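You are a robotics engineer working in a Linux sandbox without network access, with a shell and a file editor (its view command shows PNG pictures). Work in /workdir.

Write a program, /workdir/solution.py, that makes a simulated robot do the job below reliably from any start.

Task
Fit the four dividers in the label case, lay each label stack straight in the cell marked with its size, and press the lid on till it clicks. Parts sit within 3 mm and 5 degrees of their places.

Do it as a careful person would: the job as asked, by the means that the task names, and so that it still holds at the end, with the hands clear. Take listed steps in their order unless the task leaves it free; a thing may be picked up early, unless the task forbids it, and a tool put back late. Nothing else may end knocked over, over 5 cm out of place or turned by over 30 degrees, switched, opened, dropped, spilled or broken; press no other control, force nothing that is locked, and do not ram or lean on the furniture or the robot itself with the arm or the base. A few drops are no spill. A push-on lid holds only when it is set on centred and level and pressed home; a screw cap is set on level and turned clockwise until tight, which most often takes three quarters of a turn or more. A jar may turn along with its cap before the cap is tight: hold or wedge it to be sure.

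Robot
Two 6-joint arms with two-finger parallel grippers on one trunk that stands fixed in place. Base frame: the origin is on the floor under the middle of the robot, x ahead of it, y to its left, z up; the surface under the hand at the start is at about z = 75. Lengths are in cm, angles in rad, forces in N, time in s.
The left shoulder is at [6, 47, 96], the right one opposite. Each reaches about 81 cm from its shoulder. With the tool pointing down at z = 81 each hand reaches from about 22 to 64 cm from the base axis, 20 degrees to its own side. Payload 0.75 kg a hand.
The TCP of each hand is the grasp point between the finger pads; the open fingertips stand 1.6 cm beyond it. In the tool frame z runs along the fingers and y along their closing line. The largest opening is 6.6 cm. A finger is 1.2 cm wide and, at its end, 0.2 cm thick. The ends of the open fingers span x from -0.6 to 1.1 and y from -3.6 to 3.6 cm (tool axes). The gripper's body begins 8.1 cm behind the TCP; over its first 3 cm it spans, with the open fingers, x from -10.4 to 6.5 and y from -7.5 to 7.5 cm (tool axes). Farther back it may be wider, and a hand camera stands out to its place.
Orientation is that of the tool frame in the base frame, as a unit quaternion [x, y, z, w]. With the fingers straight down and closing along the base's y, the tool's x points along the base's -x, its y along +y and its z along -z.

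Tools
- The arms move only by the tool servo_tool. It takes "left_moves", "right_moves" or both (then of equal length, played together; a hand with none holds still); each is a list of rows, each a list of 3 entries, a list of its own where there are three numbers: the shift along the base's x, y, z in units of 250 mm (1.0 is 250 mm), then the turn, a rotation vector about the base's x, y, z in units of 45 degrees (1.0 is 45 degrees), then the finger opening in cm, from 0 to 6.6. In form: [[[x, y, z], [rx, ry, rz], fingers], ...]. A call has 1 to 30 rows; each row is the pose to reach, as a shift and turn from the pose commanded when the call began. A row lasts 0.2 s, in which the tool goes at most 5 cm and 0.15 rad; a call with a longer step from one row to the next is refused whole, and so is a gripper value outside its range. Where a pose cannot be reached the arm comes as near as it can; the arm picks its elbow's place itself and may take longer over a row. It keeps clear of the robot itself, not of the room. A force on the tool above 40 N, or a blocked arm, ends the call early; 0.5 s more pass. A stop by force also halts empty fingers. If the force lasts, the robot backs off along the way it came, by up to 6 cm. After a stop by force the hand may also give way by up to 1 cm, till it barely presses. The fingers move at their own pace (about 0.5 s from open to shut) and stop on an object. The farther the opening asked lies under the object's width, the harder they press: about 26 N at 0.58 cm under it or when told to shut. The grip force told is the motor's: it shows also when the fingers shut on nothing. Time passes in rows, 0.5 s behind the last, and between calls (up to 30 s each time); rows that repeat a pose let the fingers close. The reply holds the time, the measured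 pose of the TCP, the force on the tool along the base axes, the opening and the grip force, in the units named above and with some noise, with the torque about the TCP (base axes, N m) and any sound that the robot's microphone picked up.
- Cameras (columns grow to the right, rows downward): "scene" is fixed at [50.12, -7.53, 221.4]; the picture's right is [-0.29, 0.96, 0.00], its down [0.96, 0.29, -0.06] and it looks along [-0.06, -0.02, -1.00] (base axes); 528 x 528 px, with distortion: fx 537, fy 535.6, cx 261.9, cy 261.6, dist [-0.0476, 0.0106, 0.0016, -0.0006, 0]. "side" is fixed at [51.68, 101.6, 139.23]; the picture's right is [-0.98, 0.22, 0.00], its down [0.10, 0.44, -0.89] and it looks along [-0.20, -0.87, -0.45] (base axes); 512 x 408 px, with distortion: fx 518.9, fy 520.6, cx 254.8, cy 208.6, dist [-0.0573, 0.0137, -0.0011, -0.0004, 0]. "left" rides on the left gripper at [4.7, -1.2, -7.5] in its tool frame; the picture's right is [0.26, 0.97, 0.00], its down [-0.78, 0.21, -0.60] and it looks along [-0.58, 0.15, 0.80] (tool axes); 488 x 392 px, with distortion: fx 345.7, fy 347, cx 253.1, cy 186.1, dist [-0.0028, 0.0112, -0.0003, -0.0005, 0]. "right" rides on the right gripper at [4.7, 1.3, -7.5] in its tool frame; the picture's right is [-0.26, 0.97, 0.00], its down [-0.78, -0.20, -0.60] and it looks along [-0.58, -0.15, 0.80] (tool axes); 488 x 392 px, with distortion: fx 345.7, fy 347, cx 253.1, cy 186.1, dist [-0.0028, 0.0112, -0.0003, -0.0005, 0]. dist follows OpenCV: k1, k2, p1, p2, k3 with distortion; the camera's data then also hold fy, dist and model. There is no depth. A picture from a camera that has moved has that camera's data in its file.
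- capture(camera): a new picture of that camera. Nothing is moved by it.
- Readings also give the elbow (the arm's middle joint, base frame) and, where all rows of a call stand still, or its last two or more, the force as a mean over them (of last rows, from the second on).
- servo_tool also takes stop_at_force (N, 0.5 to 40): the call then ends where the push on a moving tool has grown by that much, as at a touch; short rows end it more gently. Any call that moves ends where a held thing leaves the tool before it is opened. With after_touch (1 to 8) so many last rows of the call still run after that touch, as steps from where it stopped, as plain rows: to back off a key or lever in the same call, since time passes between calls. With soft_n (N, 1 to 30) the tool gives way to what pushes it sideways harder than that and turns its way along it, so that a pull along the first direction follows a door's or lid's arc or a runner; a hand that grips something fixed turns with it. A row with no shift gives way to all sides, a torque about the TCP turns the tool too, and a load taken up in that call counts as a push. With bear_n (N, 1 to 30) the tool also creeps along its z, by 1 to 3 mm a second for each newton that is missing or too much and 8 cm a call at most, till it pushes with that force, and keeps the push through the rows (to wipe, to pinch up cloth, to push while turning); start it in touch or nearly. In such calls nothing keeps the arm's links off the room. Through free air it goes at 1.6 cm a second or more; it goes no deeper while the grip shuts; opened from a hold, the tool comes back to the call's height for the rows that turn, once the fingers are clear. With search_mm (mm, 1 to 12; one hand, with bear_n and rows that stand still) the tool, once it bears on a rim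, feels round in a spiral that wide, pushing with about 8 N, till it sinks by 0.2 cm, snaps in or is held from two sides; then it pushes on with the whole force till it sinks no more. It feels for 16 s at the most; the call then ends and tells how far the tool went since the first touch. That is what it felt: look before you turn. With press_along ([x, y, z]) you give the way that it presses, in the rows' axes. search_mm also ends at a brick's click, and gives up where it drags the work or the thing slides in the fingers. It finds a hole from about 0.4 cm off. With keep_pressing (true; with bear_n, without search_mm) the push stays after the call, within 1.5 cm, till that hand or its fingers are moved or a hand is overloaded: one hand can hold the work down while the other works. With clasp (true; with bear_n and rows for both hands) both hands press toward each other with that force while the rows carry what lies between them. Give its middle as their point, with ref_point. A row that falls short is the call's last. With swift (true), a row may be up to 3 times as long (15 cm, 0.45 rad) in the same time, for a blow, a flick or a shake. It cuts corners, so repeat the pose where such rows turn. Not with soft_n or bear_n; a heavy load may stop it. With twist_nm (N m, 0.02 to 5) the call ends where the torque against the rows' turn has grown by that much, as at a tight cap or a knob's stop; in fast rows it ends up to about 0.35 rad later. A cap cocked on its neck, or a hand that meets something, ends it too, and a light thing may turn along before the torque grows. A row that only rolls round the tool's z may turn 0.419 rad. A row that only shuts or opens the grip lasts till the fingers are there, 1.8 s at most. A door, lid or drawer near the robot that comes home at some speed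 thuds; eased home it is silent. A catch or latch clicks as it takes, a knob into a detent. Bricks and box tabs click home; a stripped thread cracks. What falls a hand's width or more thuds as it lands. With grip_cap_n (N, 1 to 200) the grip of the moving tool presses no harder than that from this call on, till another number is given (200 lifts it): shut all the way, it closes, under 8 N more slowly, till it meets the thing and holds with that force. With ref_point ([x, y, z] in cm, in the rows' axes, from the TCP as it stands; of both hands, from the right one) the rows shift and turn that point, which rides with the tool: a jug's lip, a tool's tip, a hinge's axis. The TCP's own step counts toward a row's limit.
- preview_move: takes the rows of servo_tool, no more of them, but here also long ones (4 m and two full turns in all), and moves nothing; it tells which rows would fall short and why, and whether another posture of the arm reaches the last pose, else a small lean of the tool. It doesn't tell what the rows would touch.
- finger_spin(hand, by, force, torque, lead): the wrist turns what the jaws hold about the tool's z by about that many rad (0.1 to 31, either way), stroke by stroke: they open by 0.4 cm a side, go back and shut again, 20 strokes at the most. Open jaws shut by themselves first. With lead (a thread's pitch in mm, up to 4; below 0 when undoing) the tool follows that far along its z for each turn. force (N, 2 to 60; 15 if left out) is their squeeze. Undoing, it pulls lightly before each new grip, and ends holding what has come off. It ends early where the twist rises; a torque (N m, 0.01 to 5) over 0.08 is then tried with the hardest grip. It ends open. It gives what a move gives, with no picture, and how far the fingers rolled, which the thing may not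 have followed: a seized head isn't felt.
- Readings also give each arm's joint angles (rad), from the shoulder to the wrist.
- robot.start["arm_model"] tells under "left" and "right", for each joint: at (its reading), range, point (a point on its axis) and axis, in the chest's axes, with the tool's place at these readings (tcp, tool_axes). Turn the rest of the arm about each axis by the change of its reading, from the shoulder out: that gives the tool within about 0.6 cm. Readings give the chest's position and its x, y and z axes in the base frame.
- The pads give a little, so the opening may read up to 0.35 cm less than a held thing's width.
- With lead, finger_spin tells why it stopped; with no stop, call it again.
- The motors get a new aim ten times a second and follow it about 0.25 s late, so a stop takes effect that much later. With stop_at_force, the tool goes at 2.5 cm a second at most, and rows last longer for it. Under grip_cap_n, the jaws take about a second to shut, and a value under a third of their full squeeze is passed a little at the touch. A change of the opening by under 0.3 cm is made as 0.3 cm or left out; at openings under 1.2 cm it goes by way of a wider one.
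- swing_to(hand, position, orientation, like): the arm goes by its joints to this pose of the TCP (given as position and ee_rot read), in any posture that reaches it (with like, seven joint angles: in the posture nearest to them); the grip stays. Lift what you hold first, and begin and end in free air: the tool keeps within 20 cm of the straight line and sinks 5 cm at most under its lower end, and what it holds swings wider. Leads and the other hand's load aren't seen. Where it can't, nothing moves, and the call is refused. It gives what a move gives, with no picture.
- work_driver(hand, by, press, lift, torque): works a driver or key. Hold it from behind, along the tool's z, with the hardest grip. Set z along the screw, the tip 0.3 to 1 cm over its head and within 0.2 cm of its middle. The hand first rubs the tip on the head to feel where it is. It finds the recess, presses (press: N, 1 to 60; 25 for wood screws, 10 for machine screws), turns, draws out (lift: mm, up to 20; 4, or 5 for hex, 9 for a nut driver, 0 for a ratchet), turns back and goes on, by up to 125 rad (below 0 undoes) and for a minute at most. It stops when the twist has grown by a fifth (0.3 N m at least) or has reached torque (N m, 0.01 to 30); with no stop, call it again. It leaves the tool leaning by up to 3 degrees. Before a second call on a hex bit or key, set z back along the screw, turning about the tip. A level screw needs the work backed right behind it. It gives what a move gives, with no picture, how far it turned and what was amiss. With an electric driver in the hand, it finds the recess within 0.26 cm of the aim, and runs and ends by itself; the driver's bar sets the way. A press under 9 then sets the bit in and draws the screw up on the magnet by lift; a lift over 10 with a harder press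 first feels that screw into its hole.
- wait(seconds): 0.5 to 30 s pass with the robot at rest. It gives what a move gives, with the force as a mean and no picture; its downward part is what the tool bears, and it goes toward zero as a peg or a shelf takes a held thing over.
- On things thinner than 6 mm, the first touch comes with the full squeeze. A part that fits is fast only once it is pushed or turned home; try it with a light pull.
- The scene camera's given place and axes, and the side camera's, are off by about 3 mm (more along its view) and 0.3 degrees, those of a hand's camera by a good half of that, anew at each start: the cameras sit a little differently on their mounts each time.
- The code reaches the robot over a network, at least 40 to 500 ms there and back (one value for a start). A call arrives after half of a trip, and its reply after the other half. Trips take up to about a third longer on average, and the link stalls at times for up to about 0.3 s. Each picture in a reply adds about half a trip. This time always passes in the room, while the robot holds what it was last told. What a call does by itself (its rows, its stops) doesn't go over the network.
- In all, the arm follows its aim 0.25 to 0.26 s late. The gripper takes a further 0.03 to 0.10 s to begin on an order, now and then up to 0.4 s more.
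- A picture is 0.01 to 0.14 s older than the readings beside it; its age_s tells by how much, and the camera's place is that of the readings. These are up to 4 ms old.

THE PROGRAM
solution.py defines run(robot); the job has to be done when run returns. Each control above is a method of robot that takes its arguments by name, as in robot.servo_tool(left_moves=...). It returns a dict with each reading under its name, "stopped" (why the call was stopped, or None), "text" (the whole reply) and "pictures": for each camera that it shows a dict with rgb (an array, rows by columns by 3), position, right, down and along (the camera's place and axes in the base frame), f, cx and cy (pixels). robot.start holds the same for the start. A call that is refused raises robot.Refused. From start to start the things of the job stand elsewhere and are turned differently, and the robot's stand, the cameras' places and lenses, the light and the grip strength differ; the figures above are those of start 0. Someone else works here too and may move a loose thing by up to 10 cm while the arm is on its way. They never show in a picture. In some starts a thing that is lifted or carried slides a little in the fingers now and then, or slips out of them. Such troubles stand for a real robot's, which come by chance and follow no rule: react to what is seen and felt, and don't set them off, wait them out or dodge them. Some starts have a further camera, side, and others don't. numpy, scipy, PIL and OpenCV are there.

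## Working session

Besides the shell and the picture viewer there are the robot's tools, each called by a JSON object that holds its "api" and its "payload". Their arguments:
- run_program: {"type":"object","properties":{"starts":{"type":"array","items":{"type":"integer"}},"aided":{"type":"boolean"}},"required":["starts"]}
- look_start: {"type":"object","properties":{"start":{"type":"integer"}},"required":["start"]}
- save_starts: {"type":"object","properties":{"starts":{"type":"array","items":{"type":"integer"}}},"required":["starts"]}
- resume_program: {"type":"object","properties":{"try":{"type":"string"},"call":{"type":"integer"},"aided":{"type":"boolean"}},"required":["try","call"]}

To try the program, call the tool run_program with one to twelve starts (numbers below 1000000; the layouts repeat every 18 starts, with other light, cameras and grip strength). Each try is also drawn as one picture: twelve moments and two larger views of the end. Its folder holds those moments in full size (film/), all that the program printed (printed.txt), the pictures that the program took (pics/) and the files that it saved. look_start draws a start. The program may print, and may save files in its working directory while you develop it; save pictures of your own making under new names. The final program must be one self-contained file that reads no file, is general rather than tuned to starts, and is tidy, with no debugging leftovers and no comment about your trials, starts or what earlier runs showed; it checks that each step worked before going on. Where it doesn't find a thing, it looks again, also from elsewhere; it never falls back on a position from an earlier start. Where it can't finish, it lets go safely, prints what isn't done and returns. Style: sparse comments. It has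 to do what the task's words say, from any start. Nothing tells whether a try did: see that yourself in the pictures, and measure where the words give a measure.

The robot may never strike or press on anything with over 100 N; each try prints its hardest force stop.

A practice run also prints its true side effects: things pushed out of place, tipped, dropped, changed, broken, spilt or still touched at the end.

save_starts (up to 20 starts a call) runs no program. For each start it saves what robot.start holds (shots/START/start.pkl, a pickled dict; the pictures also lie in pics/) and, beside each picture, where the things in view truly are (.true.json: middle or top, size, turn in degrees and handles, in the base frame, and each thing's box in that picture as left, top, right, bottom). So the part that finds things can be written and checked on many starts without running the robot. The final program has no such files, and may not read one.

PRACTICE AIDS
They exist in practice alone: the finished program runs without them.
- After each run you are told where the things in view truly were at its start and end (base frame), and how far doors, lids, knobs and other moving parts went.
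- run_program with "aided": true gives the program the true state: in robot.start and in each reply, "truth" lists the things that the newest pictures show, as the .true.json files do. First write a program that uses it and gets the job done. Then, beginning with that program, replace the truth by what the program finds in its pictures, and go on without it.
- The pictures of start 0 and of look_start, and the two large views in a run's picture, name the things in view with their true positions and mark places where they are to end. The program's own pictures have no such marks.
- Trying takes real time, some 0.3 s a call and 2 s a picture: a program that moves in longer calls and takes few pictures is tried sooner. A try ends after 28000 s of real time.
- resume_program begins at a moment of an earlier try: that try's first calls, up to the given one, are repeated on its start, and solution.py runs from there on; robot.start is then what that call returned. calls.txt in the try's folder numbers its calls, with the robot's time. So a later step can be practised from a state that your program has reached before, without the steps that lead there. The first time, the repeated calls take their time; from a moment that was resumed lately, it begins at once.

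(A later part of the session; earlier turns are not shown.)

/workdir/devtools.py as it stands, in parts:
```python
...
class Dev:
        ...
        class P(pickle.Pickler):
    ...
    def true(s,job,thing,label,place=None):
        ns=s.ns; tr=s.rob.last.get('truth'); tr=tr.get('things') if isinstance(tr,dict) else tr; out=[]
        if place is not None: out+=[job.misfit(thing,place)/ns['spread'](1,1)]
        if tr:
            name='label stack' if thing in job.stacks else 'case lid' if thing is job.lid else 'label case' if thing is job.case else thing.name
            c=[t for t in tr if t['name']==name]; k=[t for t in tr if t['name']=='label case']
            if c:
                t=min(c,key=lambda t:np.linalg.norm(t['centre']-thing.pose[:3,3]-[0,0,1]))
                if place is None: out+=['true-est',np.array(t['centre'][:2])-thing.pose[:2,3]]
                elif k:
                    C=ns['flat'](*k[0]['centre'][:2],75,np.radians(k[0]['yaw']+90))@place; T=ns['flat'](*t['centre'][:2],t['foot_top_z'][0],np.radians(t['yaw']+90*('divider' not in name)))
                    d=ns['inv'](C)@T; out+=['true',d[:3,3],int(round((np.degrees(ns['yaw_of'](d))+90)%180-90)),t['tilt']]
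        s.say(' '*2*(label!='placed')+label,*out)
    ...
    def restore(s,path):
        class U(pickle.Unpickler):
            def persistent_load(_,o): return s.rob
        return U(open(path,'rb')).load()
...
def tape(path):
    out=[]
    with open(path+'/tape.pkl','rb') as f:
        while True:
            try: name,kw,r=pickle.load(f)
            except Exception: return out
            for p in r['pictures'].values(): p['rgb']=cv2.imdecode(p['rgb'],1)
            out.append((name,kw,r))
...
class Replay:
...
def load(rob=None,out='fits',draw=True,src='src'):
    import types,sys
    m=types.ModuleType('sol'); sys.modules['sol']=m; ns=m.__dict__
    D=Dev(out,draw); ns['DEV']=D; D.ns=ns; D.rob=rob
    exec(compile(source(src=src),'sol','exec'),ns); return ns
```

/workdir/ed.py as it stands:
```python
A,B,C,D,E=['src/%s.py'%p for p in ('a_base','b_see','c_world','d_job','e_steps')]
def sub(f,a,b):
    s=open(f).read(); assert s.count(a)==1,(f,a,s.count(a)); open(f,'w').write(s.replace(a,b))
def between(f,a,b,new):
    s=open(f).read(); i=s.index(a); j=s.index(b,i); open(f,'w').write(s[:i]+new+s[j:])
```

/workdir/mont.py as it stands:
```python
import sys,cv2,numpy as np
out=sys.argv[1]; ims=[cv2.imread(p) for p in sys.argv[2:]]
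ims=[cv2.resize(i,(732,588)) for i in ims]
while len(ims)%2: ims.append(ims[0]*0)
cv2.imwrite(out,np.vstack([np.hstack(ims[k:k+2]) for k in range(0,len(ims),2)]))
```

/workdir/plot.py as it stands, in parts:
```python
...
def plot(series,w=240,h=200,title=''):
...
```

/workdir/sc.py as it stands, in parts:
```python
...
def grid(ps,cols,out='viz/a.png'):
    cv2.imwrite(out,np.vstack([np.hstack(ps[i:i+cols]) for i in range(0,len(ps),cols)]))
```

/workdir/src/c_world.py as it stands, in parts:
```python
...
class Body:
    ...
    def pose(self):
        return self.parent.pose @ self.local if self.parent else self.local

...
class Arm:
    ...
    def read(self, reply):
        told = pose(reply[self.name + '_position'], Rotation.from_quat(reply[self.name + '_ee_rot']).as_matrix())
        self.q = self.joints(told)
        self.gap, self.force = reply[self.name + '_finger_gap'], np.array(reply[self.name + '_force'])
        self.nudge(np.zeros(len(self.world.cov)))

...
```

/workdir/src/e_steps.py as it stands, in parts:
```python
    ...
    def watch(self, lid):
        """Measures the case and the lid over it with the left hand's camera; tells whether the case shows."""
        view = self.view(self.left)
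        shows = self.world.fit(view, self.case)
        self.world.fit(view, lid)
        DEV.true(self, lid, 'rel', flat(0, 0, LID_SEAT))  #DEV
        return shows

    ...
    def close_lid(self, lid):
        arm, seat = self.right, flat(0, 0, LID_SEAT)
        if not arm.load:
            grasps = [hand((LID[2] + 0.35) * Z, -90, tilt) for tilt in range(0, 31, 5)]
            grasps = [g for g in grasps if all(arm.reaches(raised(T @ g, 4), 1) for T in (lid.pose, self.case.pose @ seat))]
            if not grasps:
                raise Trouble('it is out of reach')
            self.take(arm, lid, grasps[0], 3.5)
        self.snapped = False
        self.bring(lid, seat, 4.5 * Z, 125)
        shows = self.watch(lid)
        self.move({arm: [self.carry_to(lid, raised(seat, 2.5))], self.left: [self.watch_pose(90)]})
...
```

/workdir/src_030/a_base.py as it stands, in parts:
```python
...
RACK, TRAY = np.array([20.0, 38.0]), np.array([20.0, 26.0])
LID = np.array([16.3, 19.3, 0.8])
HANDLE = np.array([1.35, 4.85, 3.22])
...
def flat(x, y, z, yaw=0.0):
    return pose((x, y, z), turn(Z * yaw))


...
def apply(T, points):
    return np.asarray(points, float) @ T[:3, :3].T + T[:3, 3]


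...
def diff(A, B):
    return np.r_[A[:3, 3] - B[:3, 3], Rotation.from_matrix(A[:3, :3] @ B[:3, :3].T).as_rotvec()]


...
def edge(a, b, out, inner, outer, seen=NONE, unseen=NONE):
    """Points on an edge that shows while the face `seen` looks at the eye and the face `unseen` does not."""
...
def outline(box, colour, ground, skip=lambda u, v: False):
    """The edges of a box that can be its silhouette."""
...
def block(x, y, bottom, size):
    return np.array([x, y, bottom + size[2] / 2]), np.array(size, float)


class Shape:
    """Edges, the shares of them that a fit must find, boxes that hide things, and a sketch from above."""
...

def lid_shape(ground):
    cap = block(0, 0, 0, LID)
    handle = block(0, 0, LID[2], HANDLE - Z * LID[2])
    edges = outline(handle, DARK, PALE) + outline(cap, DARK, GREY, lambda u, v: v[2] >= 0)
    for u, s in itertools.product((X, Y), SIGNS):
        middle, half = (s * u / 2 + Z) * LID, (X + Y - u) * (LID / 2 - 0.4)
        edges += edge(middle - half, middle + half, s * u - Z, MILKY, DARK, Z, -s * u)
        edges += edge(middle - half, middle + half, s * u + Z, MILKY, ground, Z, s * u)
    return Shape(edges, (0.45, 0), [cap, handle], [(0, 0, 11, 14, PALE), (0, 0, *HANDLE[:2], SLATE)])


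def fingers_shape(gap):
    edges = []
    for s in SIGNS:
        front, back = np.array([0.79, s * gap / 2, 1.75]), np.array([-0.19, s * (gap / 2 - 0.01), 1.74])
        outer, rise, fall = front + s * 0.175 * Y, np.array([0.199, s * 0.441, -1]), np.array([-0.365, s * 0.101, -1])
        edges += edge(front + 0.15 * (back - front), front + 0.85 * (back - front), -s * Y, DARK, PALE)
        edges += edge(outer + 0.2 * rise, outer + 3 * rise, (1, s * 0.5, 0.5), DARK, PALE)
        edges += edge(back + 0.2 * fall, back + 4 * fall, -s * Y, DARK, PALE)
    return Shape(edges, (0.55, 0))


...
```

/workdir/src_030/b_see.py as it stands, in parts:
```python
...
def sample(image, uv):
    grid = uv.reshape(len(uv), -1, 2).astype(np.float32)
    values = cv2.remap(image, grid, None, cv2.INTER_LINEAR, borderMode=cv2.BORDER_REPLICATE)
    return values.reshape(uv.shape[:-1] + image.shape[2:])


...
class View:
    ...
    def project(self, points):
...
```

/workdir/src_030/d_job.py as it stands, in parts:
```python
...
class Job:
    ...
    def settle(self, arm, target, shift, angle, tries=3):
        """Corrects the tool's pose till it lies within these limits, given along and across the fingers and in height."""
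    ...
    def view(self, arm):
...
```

View /workdir/m1.png

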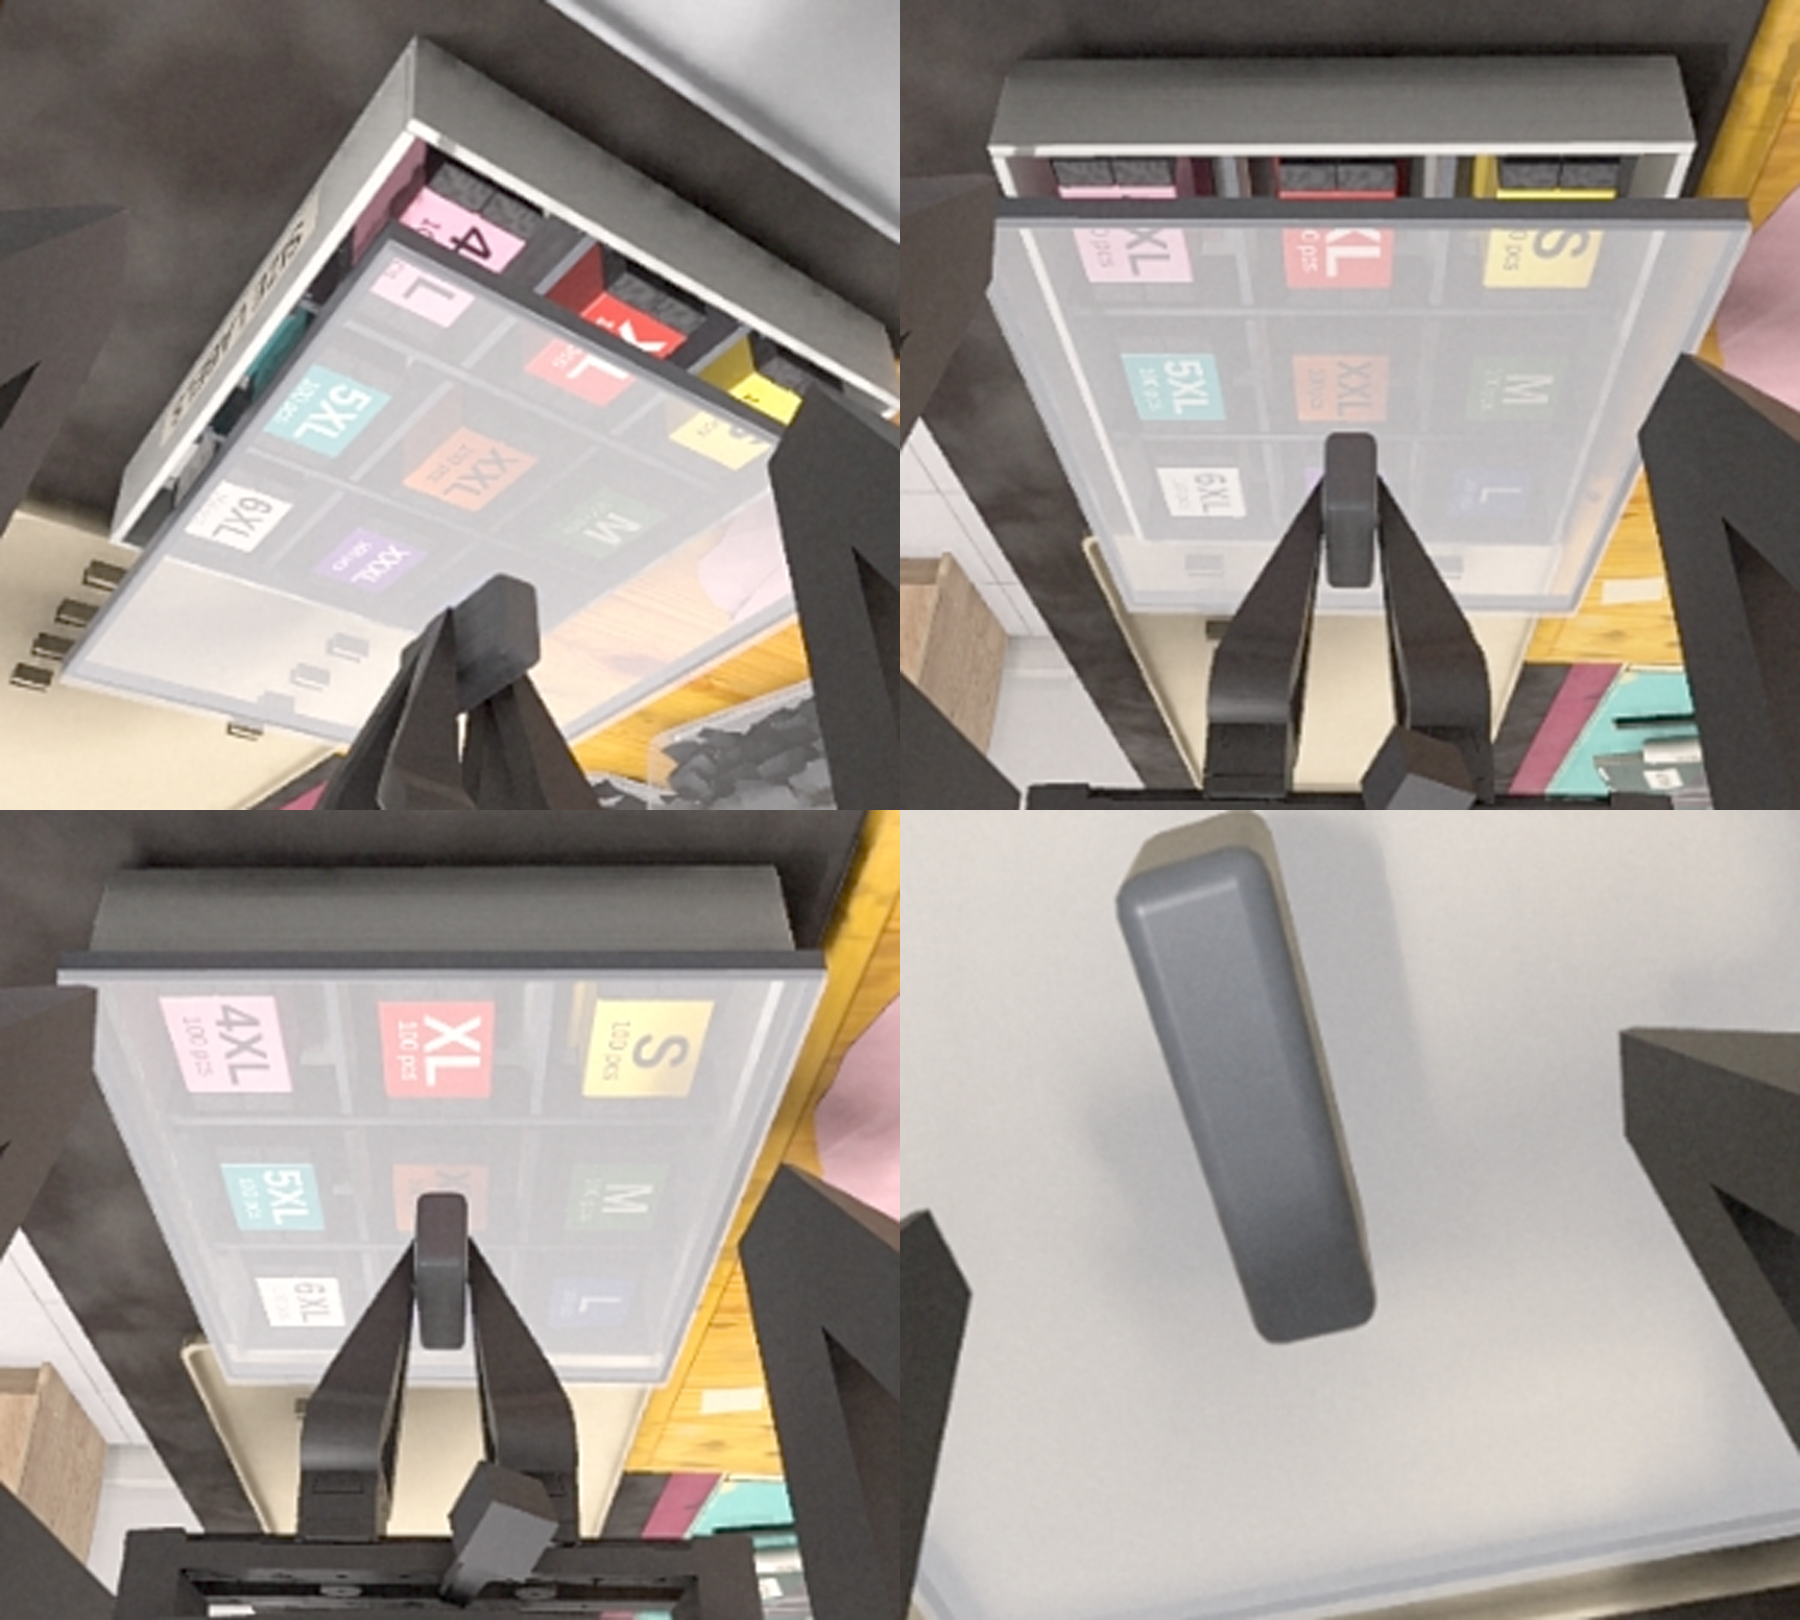

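```bash
cd /workdir && export OMP_NUM_THREADS=1; cat > t59.py <<'EOF'
import devtools,numpy as np,cv2,sys,glob,re,pickle,io,contextlib
from multiprocessing import Pool
def one(d):
    s=open(d+'/log.txt').read(); m=re.findall(r'c(\d+) == lid 0',s)
    if not m: return []
    n0=int(m[0]); rob=devtools.Replay(d); ns=devtools.load(rob,'/tmp/fits',draw=False,src='src_'+d[5:8]); D=ns['DEV']; D.quiet=True
    job=D.restore(f'{d}/job{n0}.pkl'); rob.n=n0; out=[]
    fit=job.world.fit
    def hook(view,*b):
        if b[0] is job.lid:
            tr=rob.last['truth']; tr=tr['things'] if isinstance(tr,dict) else tr
            out.append(dict(run=d,n=rob.n,cam=view.camera.pose.copy(),side=view.camera.parent.name,case=job.case.pose.copy(),before=job.lid.pose.copy(),mask=view.mask.copy(),pic=list(rob.last['pictures'].values())[0],truth={t['name']:t for t in tr}))
        r=fit(view,*b)
        if b[0] is job.lid: out[-1].update(after=job.lid.pose.copy(),cam2=view.camera.pose.copy(),case2=job.case.pose.copy())
        return r
    job.world.fit=hook
    with contextlib.redirect_stdout(io.StringIO()):
        try: job.close_lid(job.lid)
        except (devtools.End,ns['Trouble']) as e: pass
    return out
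ds=sorted(glob.glob('runs/028_*')+glob.glob('runs/029_*')+glob.glob('runs/030_*'))
with Pool(6) as p: R=p.map(one,ds)
print([len(r) for r in R]); pickle.dump([r for r in R if r],open('t59.pkl','wb'))
EOF
nproc; time python t59.py
```

```text
1
[5, 5, 5, 5, 5, 5, 5, 5, 0, 5, 5, 5, 5, 5, 5, 0, 5, 5, 5, 5, 5, 5, 5, 5, 5, 0, 5, 5, 5, 5, 5]
real	0m27.222s
user	0m48.291s
sys	0m4.049s
```

```bash
cd /workdir && export OMP_NUM_THREADS=1; cat > t60.py <<'EOF'
import devtools,numpy as np,cv2,pickle,types
import matplotlib; matplotlib.use('Agg'); import matplotlib.pyplot as plt
ns=devtools.load(None,'/tmp/fits'); globals().update({k:v for k,v in ns.items() if not k.startswith('__')})
R=pickle.load(open('t59.pkl','rb'))
def truepose(o):
    c,l=o['truth']['label case'],o['truth']['case lid']
    C=flat(*c['centre'][:2],75,np.radians(c['yaw']+90)); L=flat(*l['centre'][:2],l['centre'][2]-1.65,np.radians(l['yaw']+90))
    T=o['case2']@inv(C)@L; T[:3,:3]=o['after'][:3,:3]; return T
# mean rectified strips: (view index, name, origin, axis sampled, axis averaged)
strips=[(3,'near skirt z',(0,9.65,0),Z,X*5,(-.6,1.6)),(4,'near skirt z',(0,9.65,0),Z,X*5,(-.6,1.6)),(2,'near skirt z',(0,9.65,0),Z,X*4,(-.6,1.6)),(2,'-x skirt z',(-8.15,0,0),Z,Y*5,(-.6,1.6)),
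 (4,'+x side at z.8',(0,2,.8),X,Y*3,(7.3,9)),(4,'-x side at z.8',(0,0,.8),-X,Y*3,(7.3,9)),(4,'far at z.8',(6,0,.8),-Y,X*1,(8.3,11)),(4,'far at z.8',(-6.5,0,.8),-Y,X*1,(8.3,11)),
 (4,'handle near z',(0,2.425,0),Z,X*.3,(0,2)),(3,'handle near z',(0,2.425,0),Z,X*.3,(0,2)),(4,'handle far z',(0,-2.425,0),Z,X*.3,(2.3,4.2)),(4,'handle x',(0,2.2,1.6),X,Z*.3,(-1.2,1.2))]
fig,ax=plt.subplots(3,4,figsize=(18,11))
for a,(k,name,o0,u,v,(lo,hi)) in zip(ax.ravel(),strips):
    s=np.arange(lo,hi,.02); P=[]
    for r in R:
        o=r[k]; view=View(o['pic'],types.SimpleNamespace(pose=o['cam2']))
        pts=np.array(o0)+s[:,None,None]*u+np.linspace(-1,1,15)[None,:,None]*v
        p=sample(view.rgb,view.project(apply(truepose(o),pts))).mean((1,2)); P.append(p); a.plot(s,p,lw=.4)
    m=np.mean(P,0); a.plot(s,m,'k',lw=2); a.set_title(f'{k} {name}'); a.grid()
    g=np.gradient(m); pk=[round(s[i],2) for i in range(1,len(s)-1) if abs(g[i])>=abs(g[i-1]) and abs(g[i])>abs(g[i+1]) and abs(g[i])>.3*abs(g).max()]
    print(k,name,pk)
plt.tight_layout(); plt.savefig('m1.png',dpi=80)
for k in (2,3,4): print(k,np.mean([diff(r[k]['after'],truepose(r[k])) for r in R],0),np.mean([diff(inv(r[k]['case2'])@r[k]['after'],pose())[3:]/DEG for r in R],0))
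EOF
python t60.py
```

```text
Traceback (most recent call last):
  File "/workdir/t60.py", line 2, in <module>
    import matplotlib; matplotlib.use('Agg'); import matplotlib.pyplot as plt
    ^^^^^^^^^^^^^^^^^
ModuleNotFoundError: No module named 'matplotlib'
```

View /workdir/m1.png

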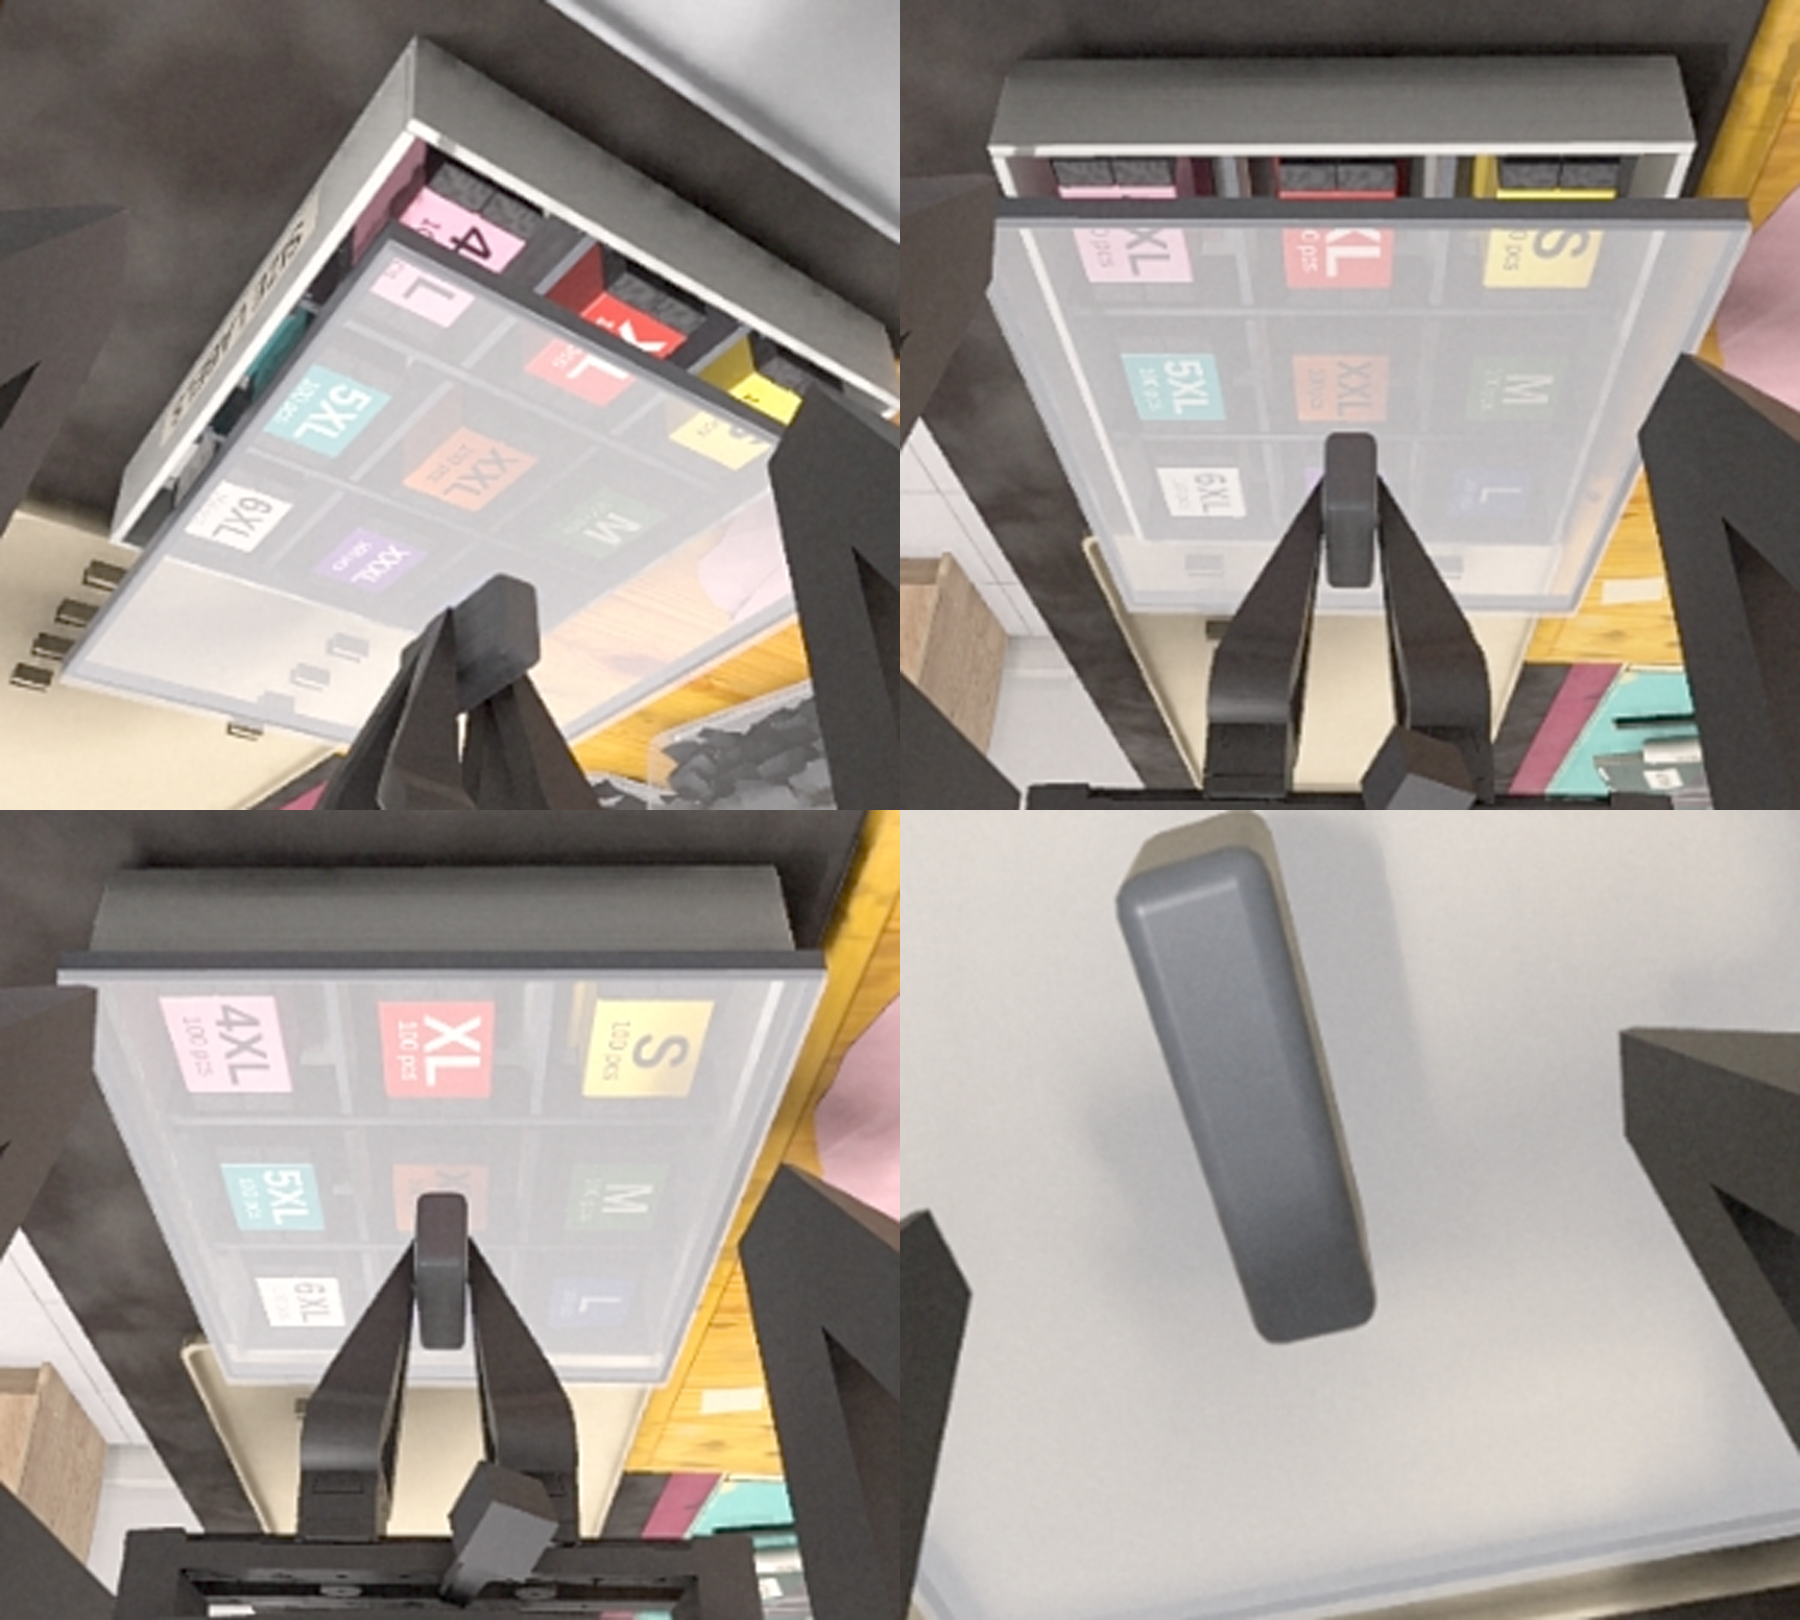

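```bash
cd /workdir && export OMP_NUM_THREADS=1; python - <<'EOF'
s=open('t60.py').read()
s=s.replace("import matplotlib; matplotlib.use('Agg'); import matplotlib.pyplot as plt\n","").replace("fig,ax=plt.subplots(3,4,figsize=(18,11))\n","").replace("for a,(k,name,o0,u,v,(lo,hi)) in zip(ax.ravel(),strips):","for (k,name,o0,u,v,(lo,hi)) in strips:").replace("; a.plot(s,p,lw=.4)","").replace("; a.plot(s,m,'k',lw=2); a.set_title(f'{k} {name}'); a.grid()","").replace("plt.tight_layout(); plt.savefig('m1.png',dpi=80)\n","")
s=s.replace("print(k,name,pk)","print(k,name,np.array(pk),lo,m[::5].round().astype(int))").replace(">.3*",">.12*")
open('t60.py','w').write(s)
EOF
python t60.py
```

```text
3 near skirt z [-0.5  -0.42 -0.24  0.    0.6   0.88] -0.6 [ 69  74  80  87 100 101  81  60  53  53  53  62  92 121 136 162 184 188 188 188 189 189]
4 near skirt z [-0.04  0.54  0.82  1.44] -0.6 [ 75  74  73  72  71  65  53  47  46  46  48  68 102 123 136 152 162 164 165 169 174 180]
2 near skirt z [-0.48 -0.38 -0.32 -0.24  0.1   0.68  1.    1.06  1.52] -0.6 [ 72  75  78  81  84  85  80  68  57  50  49  51  58  71  82  90  99 111 120 125 125 125]
2 -x skirt z [-0.2  -0.14 -0.06  0.72  1.3 ] -0.6 [ 79  76  76  78  82  87  89  90  89  90  93 100 111 126 143 156 164 170 177 186 194 199]
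4 +x side at z.8 [7.72 7.96 8.2 ] 7.3 [158 156 154 149 135 118 111 114 109  84  60  54  54  54  52  49  49  49]
4 -x side at z.8 [7.78 8.22] 7.3 [187 184 181 180 180 174 169 169 164 132  86  74  74  74  74  74  74  74]
4 far at z.8 [ 8.68  9.14  9.68  9.76 10.18 10.32 10.42 10.48 10.62 10.68 10.74 10.88 10.94] 8.3 [165 164 162 160 156 153 151 151 156 162 166 168 168 164 159 154 149 145 142 139 137 134 132 129 127 124 122]
4 far at z.8 [8.82 9.2  9.76] 8.3 [182 182 182 182 180 178 175 173 173 174 176 175 171 163 152 138 126 117 111 110 110 111 111 111 110 110 110]
4 handle near z [0.98] 0 [170 171 170 169 169 169 168 169 169 154 103  56  46  48  49  50  50  50  50  50]
3 handle near z [1.02] 0 [182 182 184 184 183 182 178 175 173 160 113  67  54  54  55  56  56  56  56  56]
4 handle far z [3.16 3.64] 2.3 [ 47  47  47  48  48  49  50  55  88 148 189 198 197 192 183 178 177 176 178 184]
4 handle x [-0.72  0.66] -1.2 [180 181 180 180 165 103  55  48  49  50  50  50  51  50  50  50  50  50  67 133 171 174 171 170]
2 [-0.05 -0.09  0.04  0.    0.    0.  ] [-1.89 -0.22  0.45]
3 [-0.02  0.02  0.08  0.    0.    0.  ] [ 0.15  0.04 -0.44]
4 [-0.02  0.11  0.1   0.    0.    0.  ] [-0.    0.06 -0.06]
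```

```bash
cd /workdir && export OMP_NUM_THREADS=1; cat > t61.py <<'EOF'
import devtools,numpy as np,cv2,sys,glob,re,pickle,io,contextlib,os
from multiprocessing import Pool
class Tail(devtools.Replay):
    def __init__(s,d,n0):
        c=f'/tmp/tail_{d[5:]}.pkl'
        if not os.path.exists(c):
            t=devtools.tape(d); pickle.dump([x if i==0 or i>=n0 else None for i,x in enumerate(t)],open(c,'wb'))
        s.t=pickle.load(open(c,'rb')); s.start=s.last=s.t[0][2]; s.n=n0
def replay(d,n0,src,counts):
    rob=Tail(d,n0); out='/tmp/fits/'+d[5:]; ns=devtools.load(rob,out,draw=counts is not None and len(sys.argv)>1,src=src); D=ns['DEV']; D.quiet=True
    job=D.restore(f'{d}/job{n0}.pkl'); rec=[]; settle=job.settle; res=[]
    job.lid.shapes=[ns['lid_shape'](ns['BEIGE']),ns['lid_shape'](ns['DARK'])]
    def st(arm,target,*a):
        if counts is None:
            n=rob.n; settle(arm,target,*a); rec.append(rob.n-n)
        else:
            for _ in range(counts.pop(0)): job.go(arm,target,pace=2.0)
    job.settle=st; watch=job.watch
    def w(lid):
        r=watch(lid); tr=rob.last['truth']; tr={t['name']:t for t in (tr['things'] if isinstance(tr,dict) else tr)}
        c,l=tr['label case'],tr['case lid']; flat=ns['flat']
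        T=ns['inv'](flat(*c['centre'][:2],75,np.radians(c['yaw']+90)))@flat(*l['centre'][:2],l['centre'][2]-1.65,np.radians(l['yaw']+90))
        res.append(ns['diff'](ns['inv'](job.case.pose)@lid.pose,T)/ns['spread'](1,1))
        if len(res)==3: raise devtools.End
        return r
    job.watch=w; buf=io.StringIO()
    with contextlib.redirect_stdout(buf):
        try: job.close_lid(job.lid)
        except (devtools.End,ns['Trouble']) as e: pass
    return rec,res,buf.getvalue()
def one(d):
    m=re.findall(r'c(\d+) == lid 0',open(d+'/log.txt').read())
    if not m: return None
    n0=int(m[0]); c=f'/tmp/cnt_{d[5:]}.pkl'
    if not os.path.exists(c): pickle.dump(replay(d,n0,'src_'+d[5:8],None)[0],open(c,'wb'))
    return (d,)+replay(d,n0,os.environ.get('SRC','src'),pickle.load(open(c,'rb')))[1:]
ds=sorted(glob.glob('runs/028_*')+glob.glob('runs/029_*')+glob.glob('runs/030_*'))
with Pool(4) as p: R=[r for r in p.map(one,ds) if r]
print([ (r[0],len(r[1])) for r in R if len(r[1])<3])
E=np.array([r[1] for r in R if len(r[1])==3]); print(len(E)); print(E.mean(0)); print(E.std(0)); print('max',abs(E).max(0))
L=[re.findall(r'fit\d+ (\w) lid n\d+ share (\S+) (\S+) rms (\S+) sur (\d+).*?(FAIL)?$',r[2],re.M) for r in R]
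for c in 'rl':
    a=np.array([x[1:5] for l in L for x in l if x[0]==c],float); print(c,len(a),a.mean(0),a.min(0),a.max(0),'fails',sum(x[5]!='' for l in L for x in l if x[0]==c))
EOF
time python t61.py
```

```text
[]
28
[[-0.05 -0.09  0.04 -1.89 -0.23 -0.05]
 [-0.02  0.02  0.08  0.15  0.04  0.06]
 [-0.02  0.11  0.1  -0.    0.06  0.05]]
[[0.06 0.06 0.04 0.43 0.2  0.44]
 [0.04 0.05 0.04 0.22 0.19 0.52]
 [0.04 0.05 0.04 0.15 0.14 0.34]]
max [[0.16 0.21 0.1  2.74 0.66 0.78]
 [0.1  0.12 0.14 0.68 0.39 0.86]
 [0.1  0.23 0.19 0.35 0.28 0.88]]
r 76 [0.87 0.77 0.38 8.78] [0.59 0.46 0.23 1.  ] [ 1.    1.    0.57 21.  ] fails 0
l 154 [0.65 0.57 0.45 3.66] [0.3  0.19 0.21 0.  ] [ 0.88  0.83  0.69 24.  ] fails 16
real	0m40.992s
user	1m18.462s
sys	0m0.778s
```

```bash
cd /workdir && export OMP_NUM_THREADS=1; grep -n "LID\|HANDLE" src/*.py | cut -c1-170; python - <<'EOF'
from ed import *
between(A,"def lid_shape","def fingers_shape",'''def lid_shape(ground):
    """A milky plate on a dark skirt, with a rounded handle."""
    cap = block(0, 0, 0, LID)
    handle = block(0, 0, LID[2] + 0.08, HANDLE - Z * (LID[2] + 0.08))
    edges = outline(handle, DARK, PALE) + outline(cap, DARK, GREY, lambda u, v: v[2] >= 0)
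    for u, s in itertools.product((X, Y), SIGNS):
        middle, half = (s * u / 2 + Z) * LID, (X + Y - u) * (LID / 2 - 0.4)
        edges += edge(middle - half - 0.3 * Z, middle + half - 0.3 * Z, s * u - Z, GREY, DARK, s * u)
        edges += edge(middle - half, middle + half, s * u - Z, MILKY, GREY, Z, -s * u)
        edges += edge(middle - half, middle + half, s * u + Z, MILKY, ground, Z, s * u)
    return Shape(edges, (0.45, 0), [cap, handle], [(0, 0, 11, 14, PALE), (0, 0, *HANDLE[:2], SLATE)])


''')
sub(A,"LID = np.array([16.3, 19.3, 0.8])","LID = np.array([16.3, 19.3, 0.9])")
sub(E,"(LID[2] + 0.35) * Z","(LID[2] + 0.25) * Z")
EOF
python t61.py d
```

```text
src/a_base.py:26:LID = np.array([16.3, 19.3, 0.8])
src/a_base.py:27:HANDLE = np.array([1.35, 4.85, 3.22])
src/a_base.py:28:LID_SEAT = 2.38
src/a_base.py:198:    cap = block(0, 0, 0, LID)
src/a_base.py:199:    handle = block(0, 0, LID[2], HANDLE - Z * LID[2])
src/a_base.py:202:        middle, half = (s * u / 2 + Z) * LID, (X + Y - u) * (LID / 2 - 0.4)
src/a_base.py:205:    return Shape(edges, (0.45, 0), [cap, handle], [(0, 0, 11, 14, PALE), (0, 0, *HANDLE[:2], SLATE)])
src/d_job.py:13:        self.lid = Body(self.world, 'lid', [lid_shape(BEIGE), lid_shape(DARK)], HANDLE)
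src/d_job.py:216:        plan = Plan(view, TRAY_FLOOR + HANDLE[2] - 0.5)
src/e_steps.py:79:        DEV.true(self, lid, 'rel', flat(0, 0, LID_SEAT))  #DEV
src/e_steps.py:337:        arm, seat = self.right, flat(0, 0, LID_SEAT)
src/e_steps.py:339:            grasps = [hand((LID[2] + 0.35) * Z, -90, tilt) for tilt in range(0, 31, 5)]
[]
28
[[-0.   -0.09 -0.04 -1.76  0.   -0.08]
 [-0.01  0.   -0.01  0.21  0.21  0.03]
 [-0.02  0.06  0.    0.12  0.16  0.02]]
[[0.08 0.07 0.04 0.42 0.26 0.48]
 [0.04 0.05 0.03 0.27 0.26 0.52]
 [0.04 0.04 0.04 0.15 0.15 0.34]]
max [[0.18 0.25 0.12 2.76 0.46 0.91]
 [0.09 0.12 0.09 0.96 0.9  0.87]
 [0.09 0.14 0.1  0.52 0.41 0.82]]
r 164 [0.67 0.54 0.37 6.55] [0.22 0.08 0.12 0.  ] [ 0.91  0.79  0.65 21.  ] fails 4
l 126 [0.81 0.72 0.38 2.81] [0.41 0.27 0.19 0.  ] [ 1.    1.    0.59 27.  ] fails 2
```

```bash
cd /workdir && ls /tmp/fits/030_start3018 /tmp/fits/030_start3025; python mont.py m1.png /tmp/fits/030_start3018/*.jpg
```

```text
/tmp/fits/030_start3018:
001.jpg
002.jpg
003.jpg
004.jpg
005.jpg
006.jpg
007.jpg
008.jpg

/tmp/fits/030_start3025:
001.jpg
002.jpg
003.jpg
004.jpg
005.jpg
006.jpg
007.jpg
008.jpg
009.jpg
010.jpg
011.jpg
012.jpg
```

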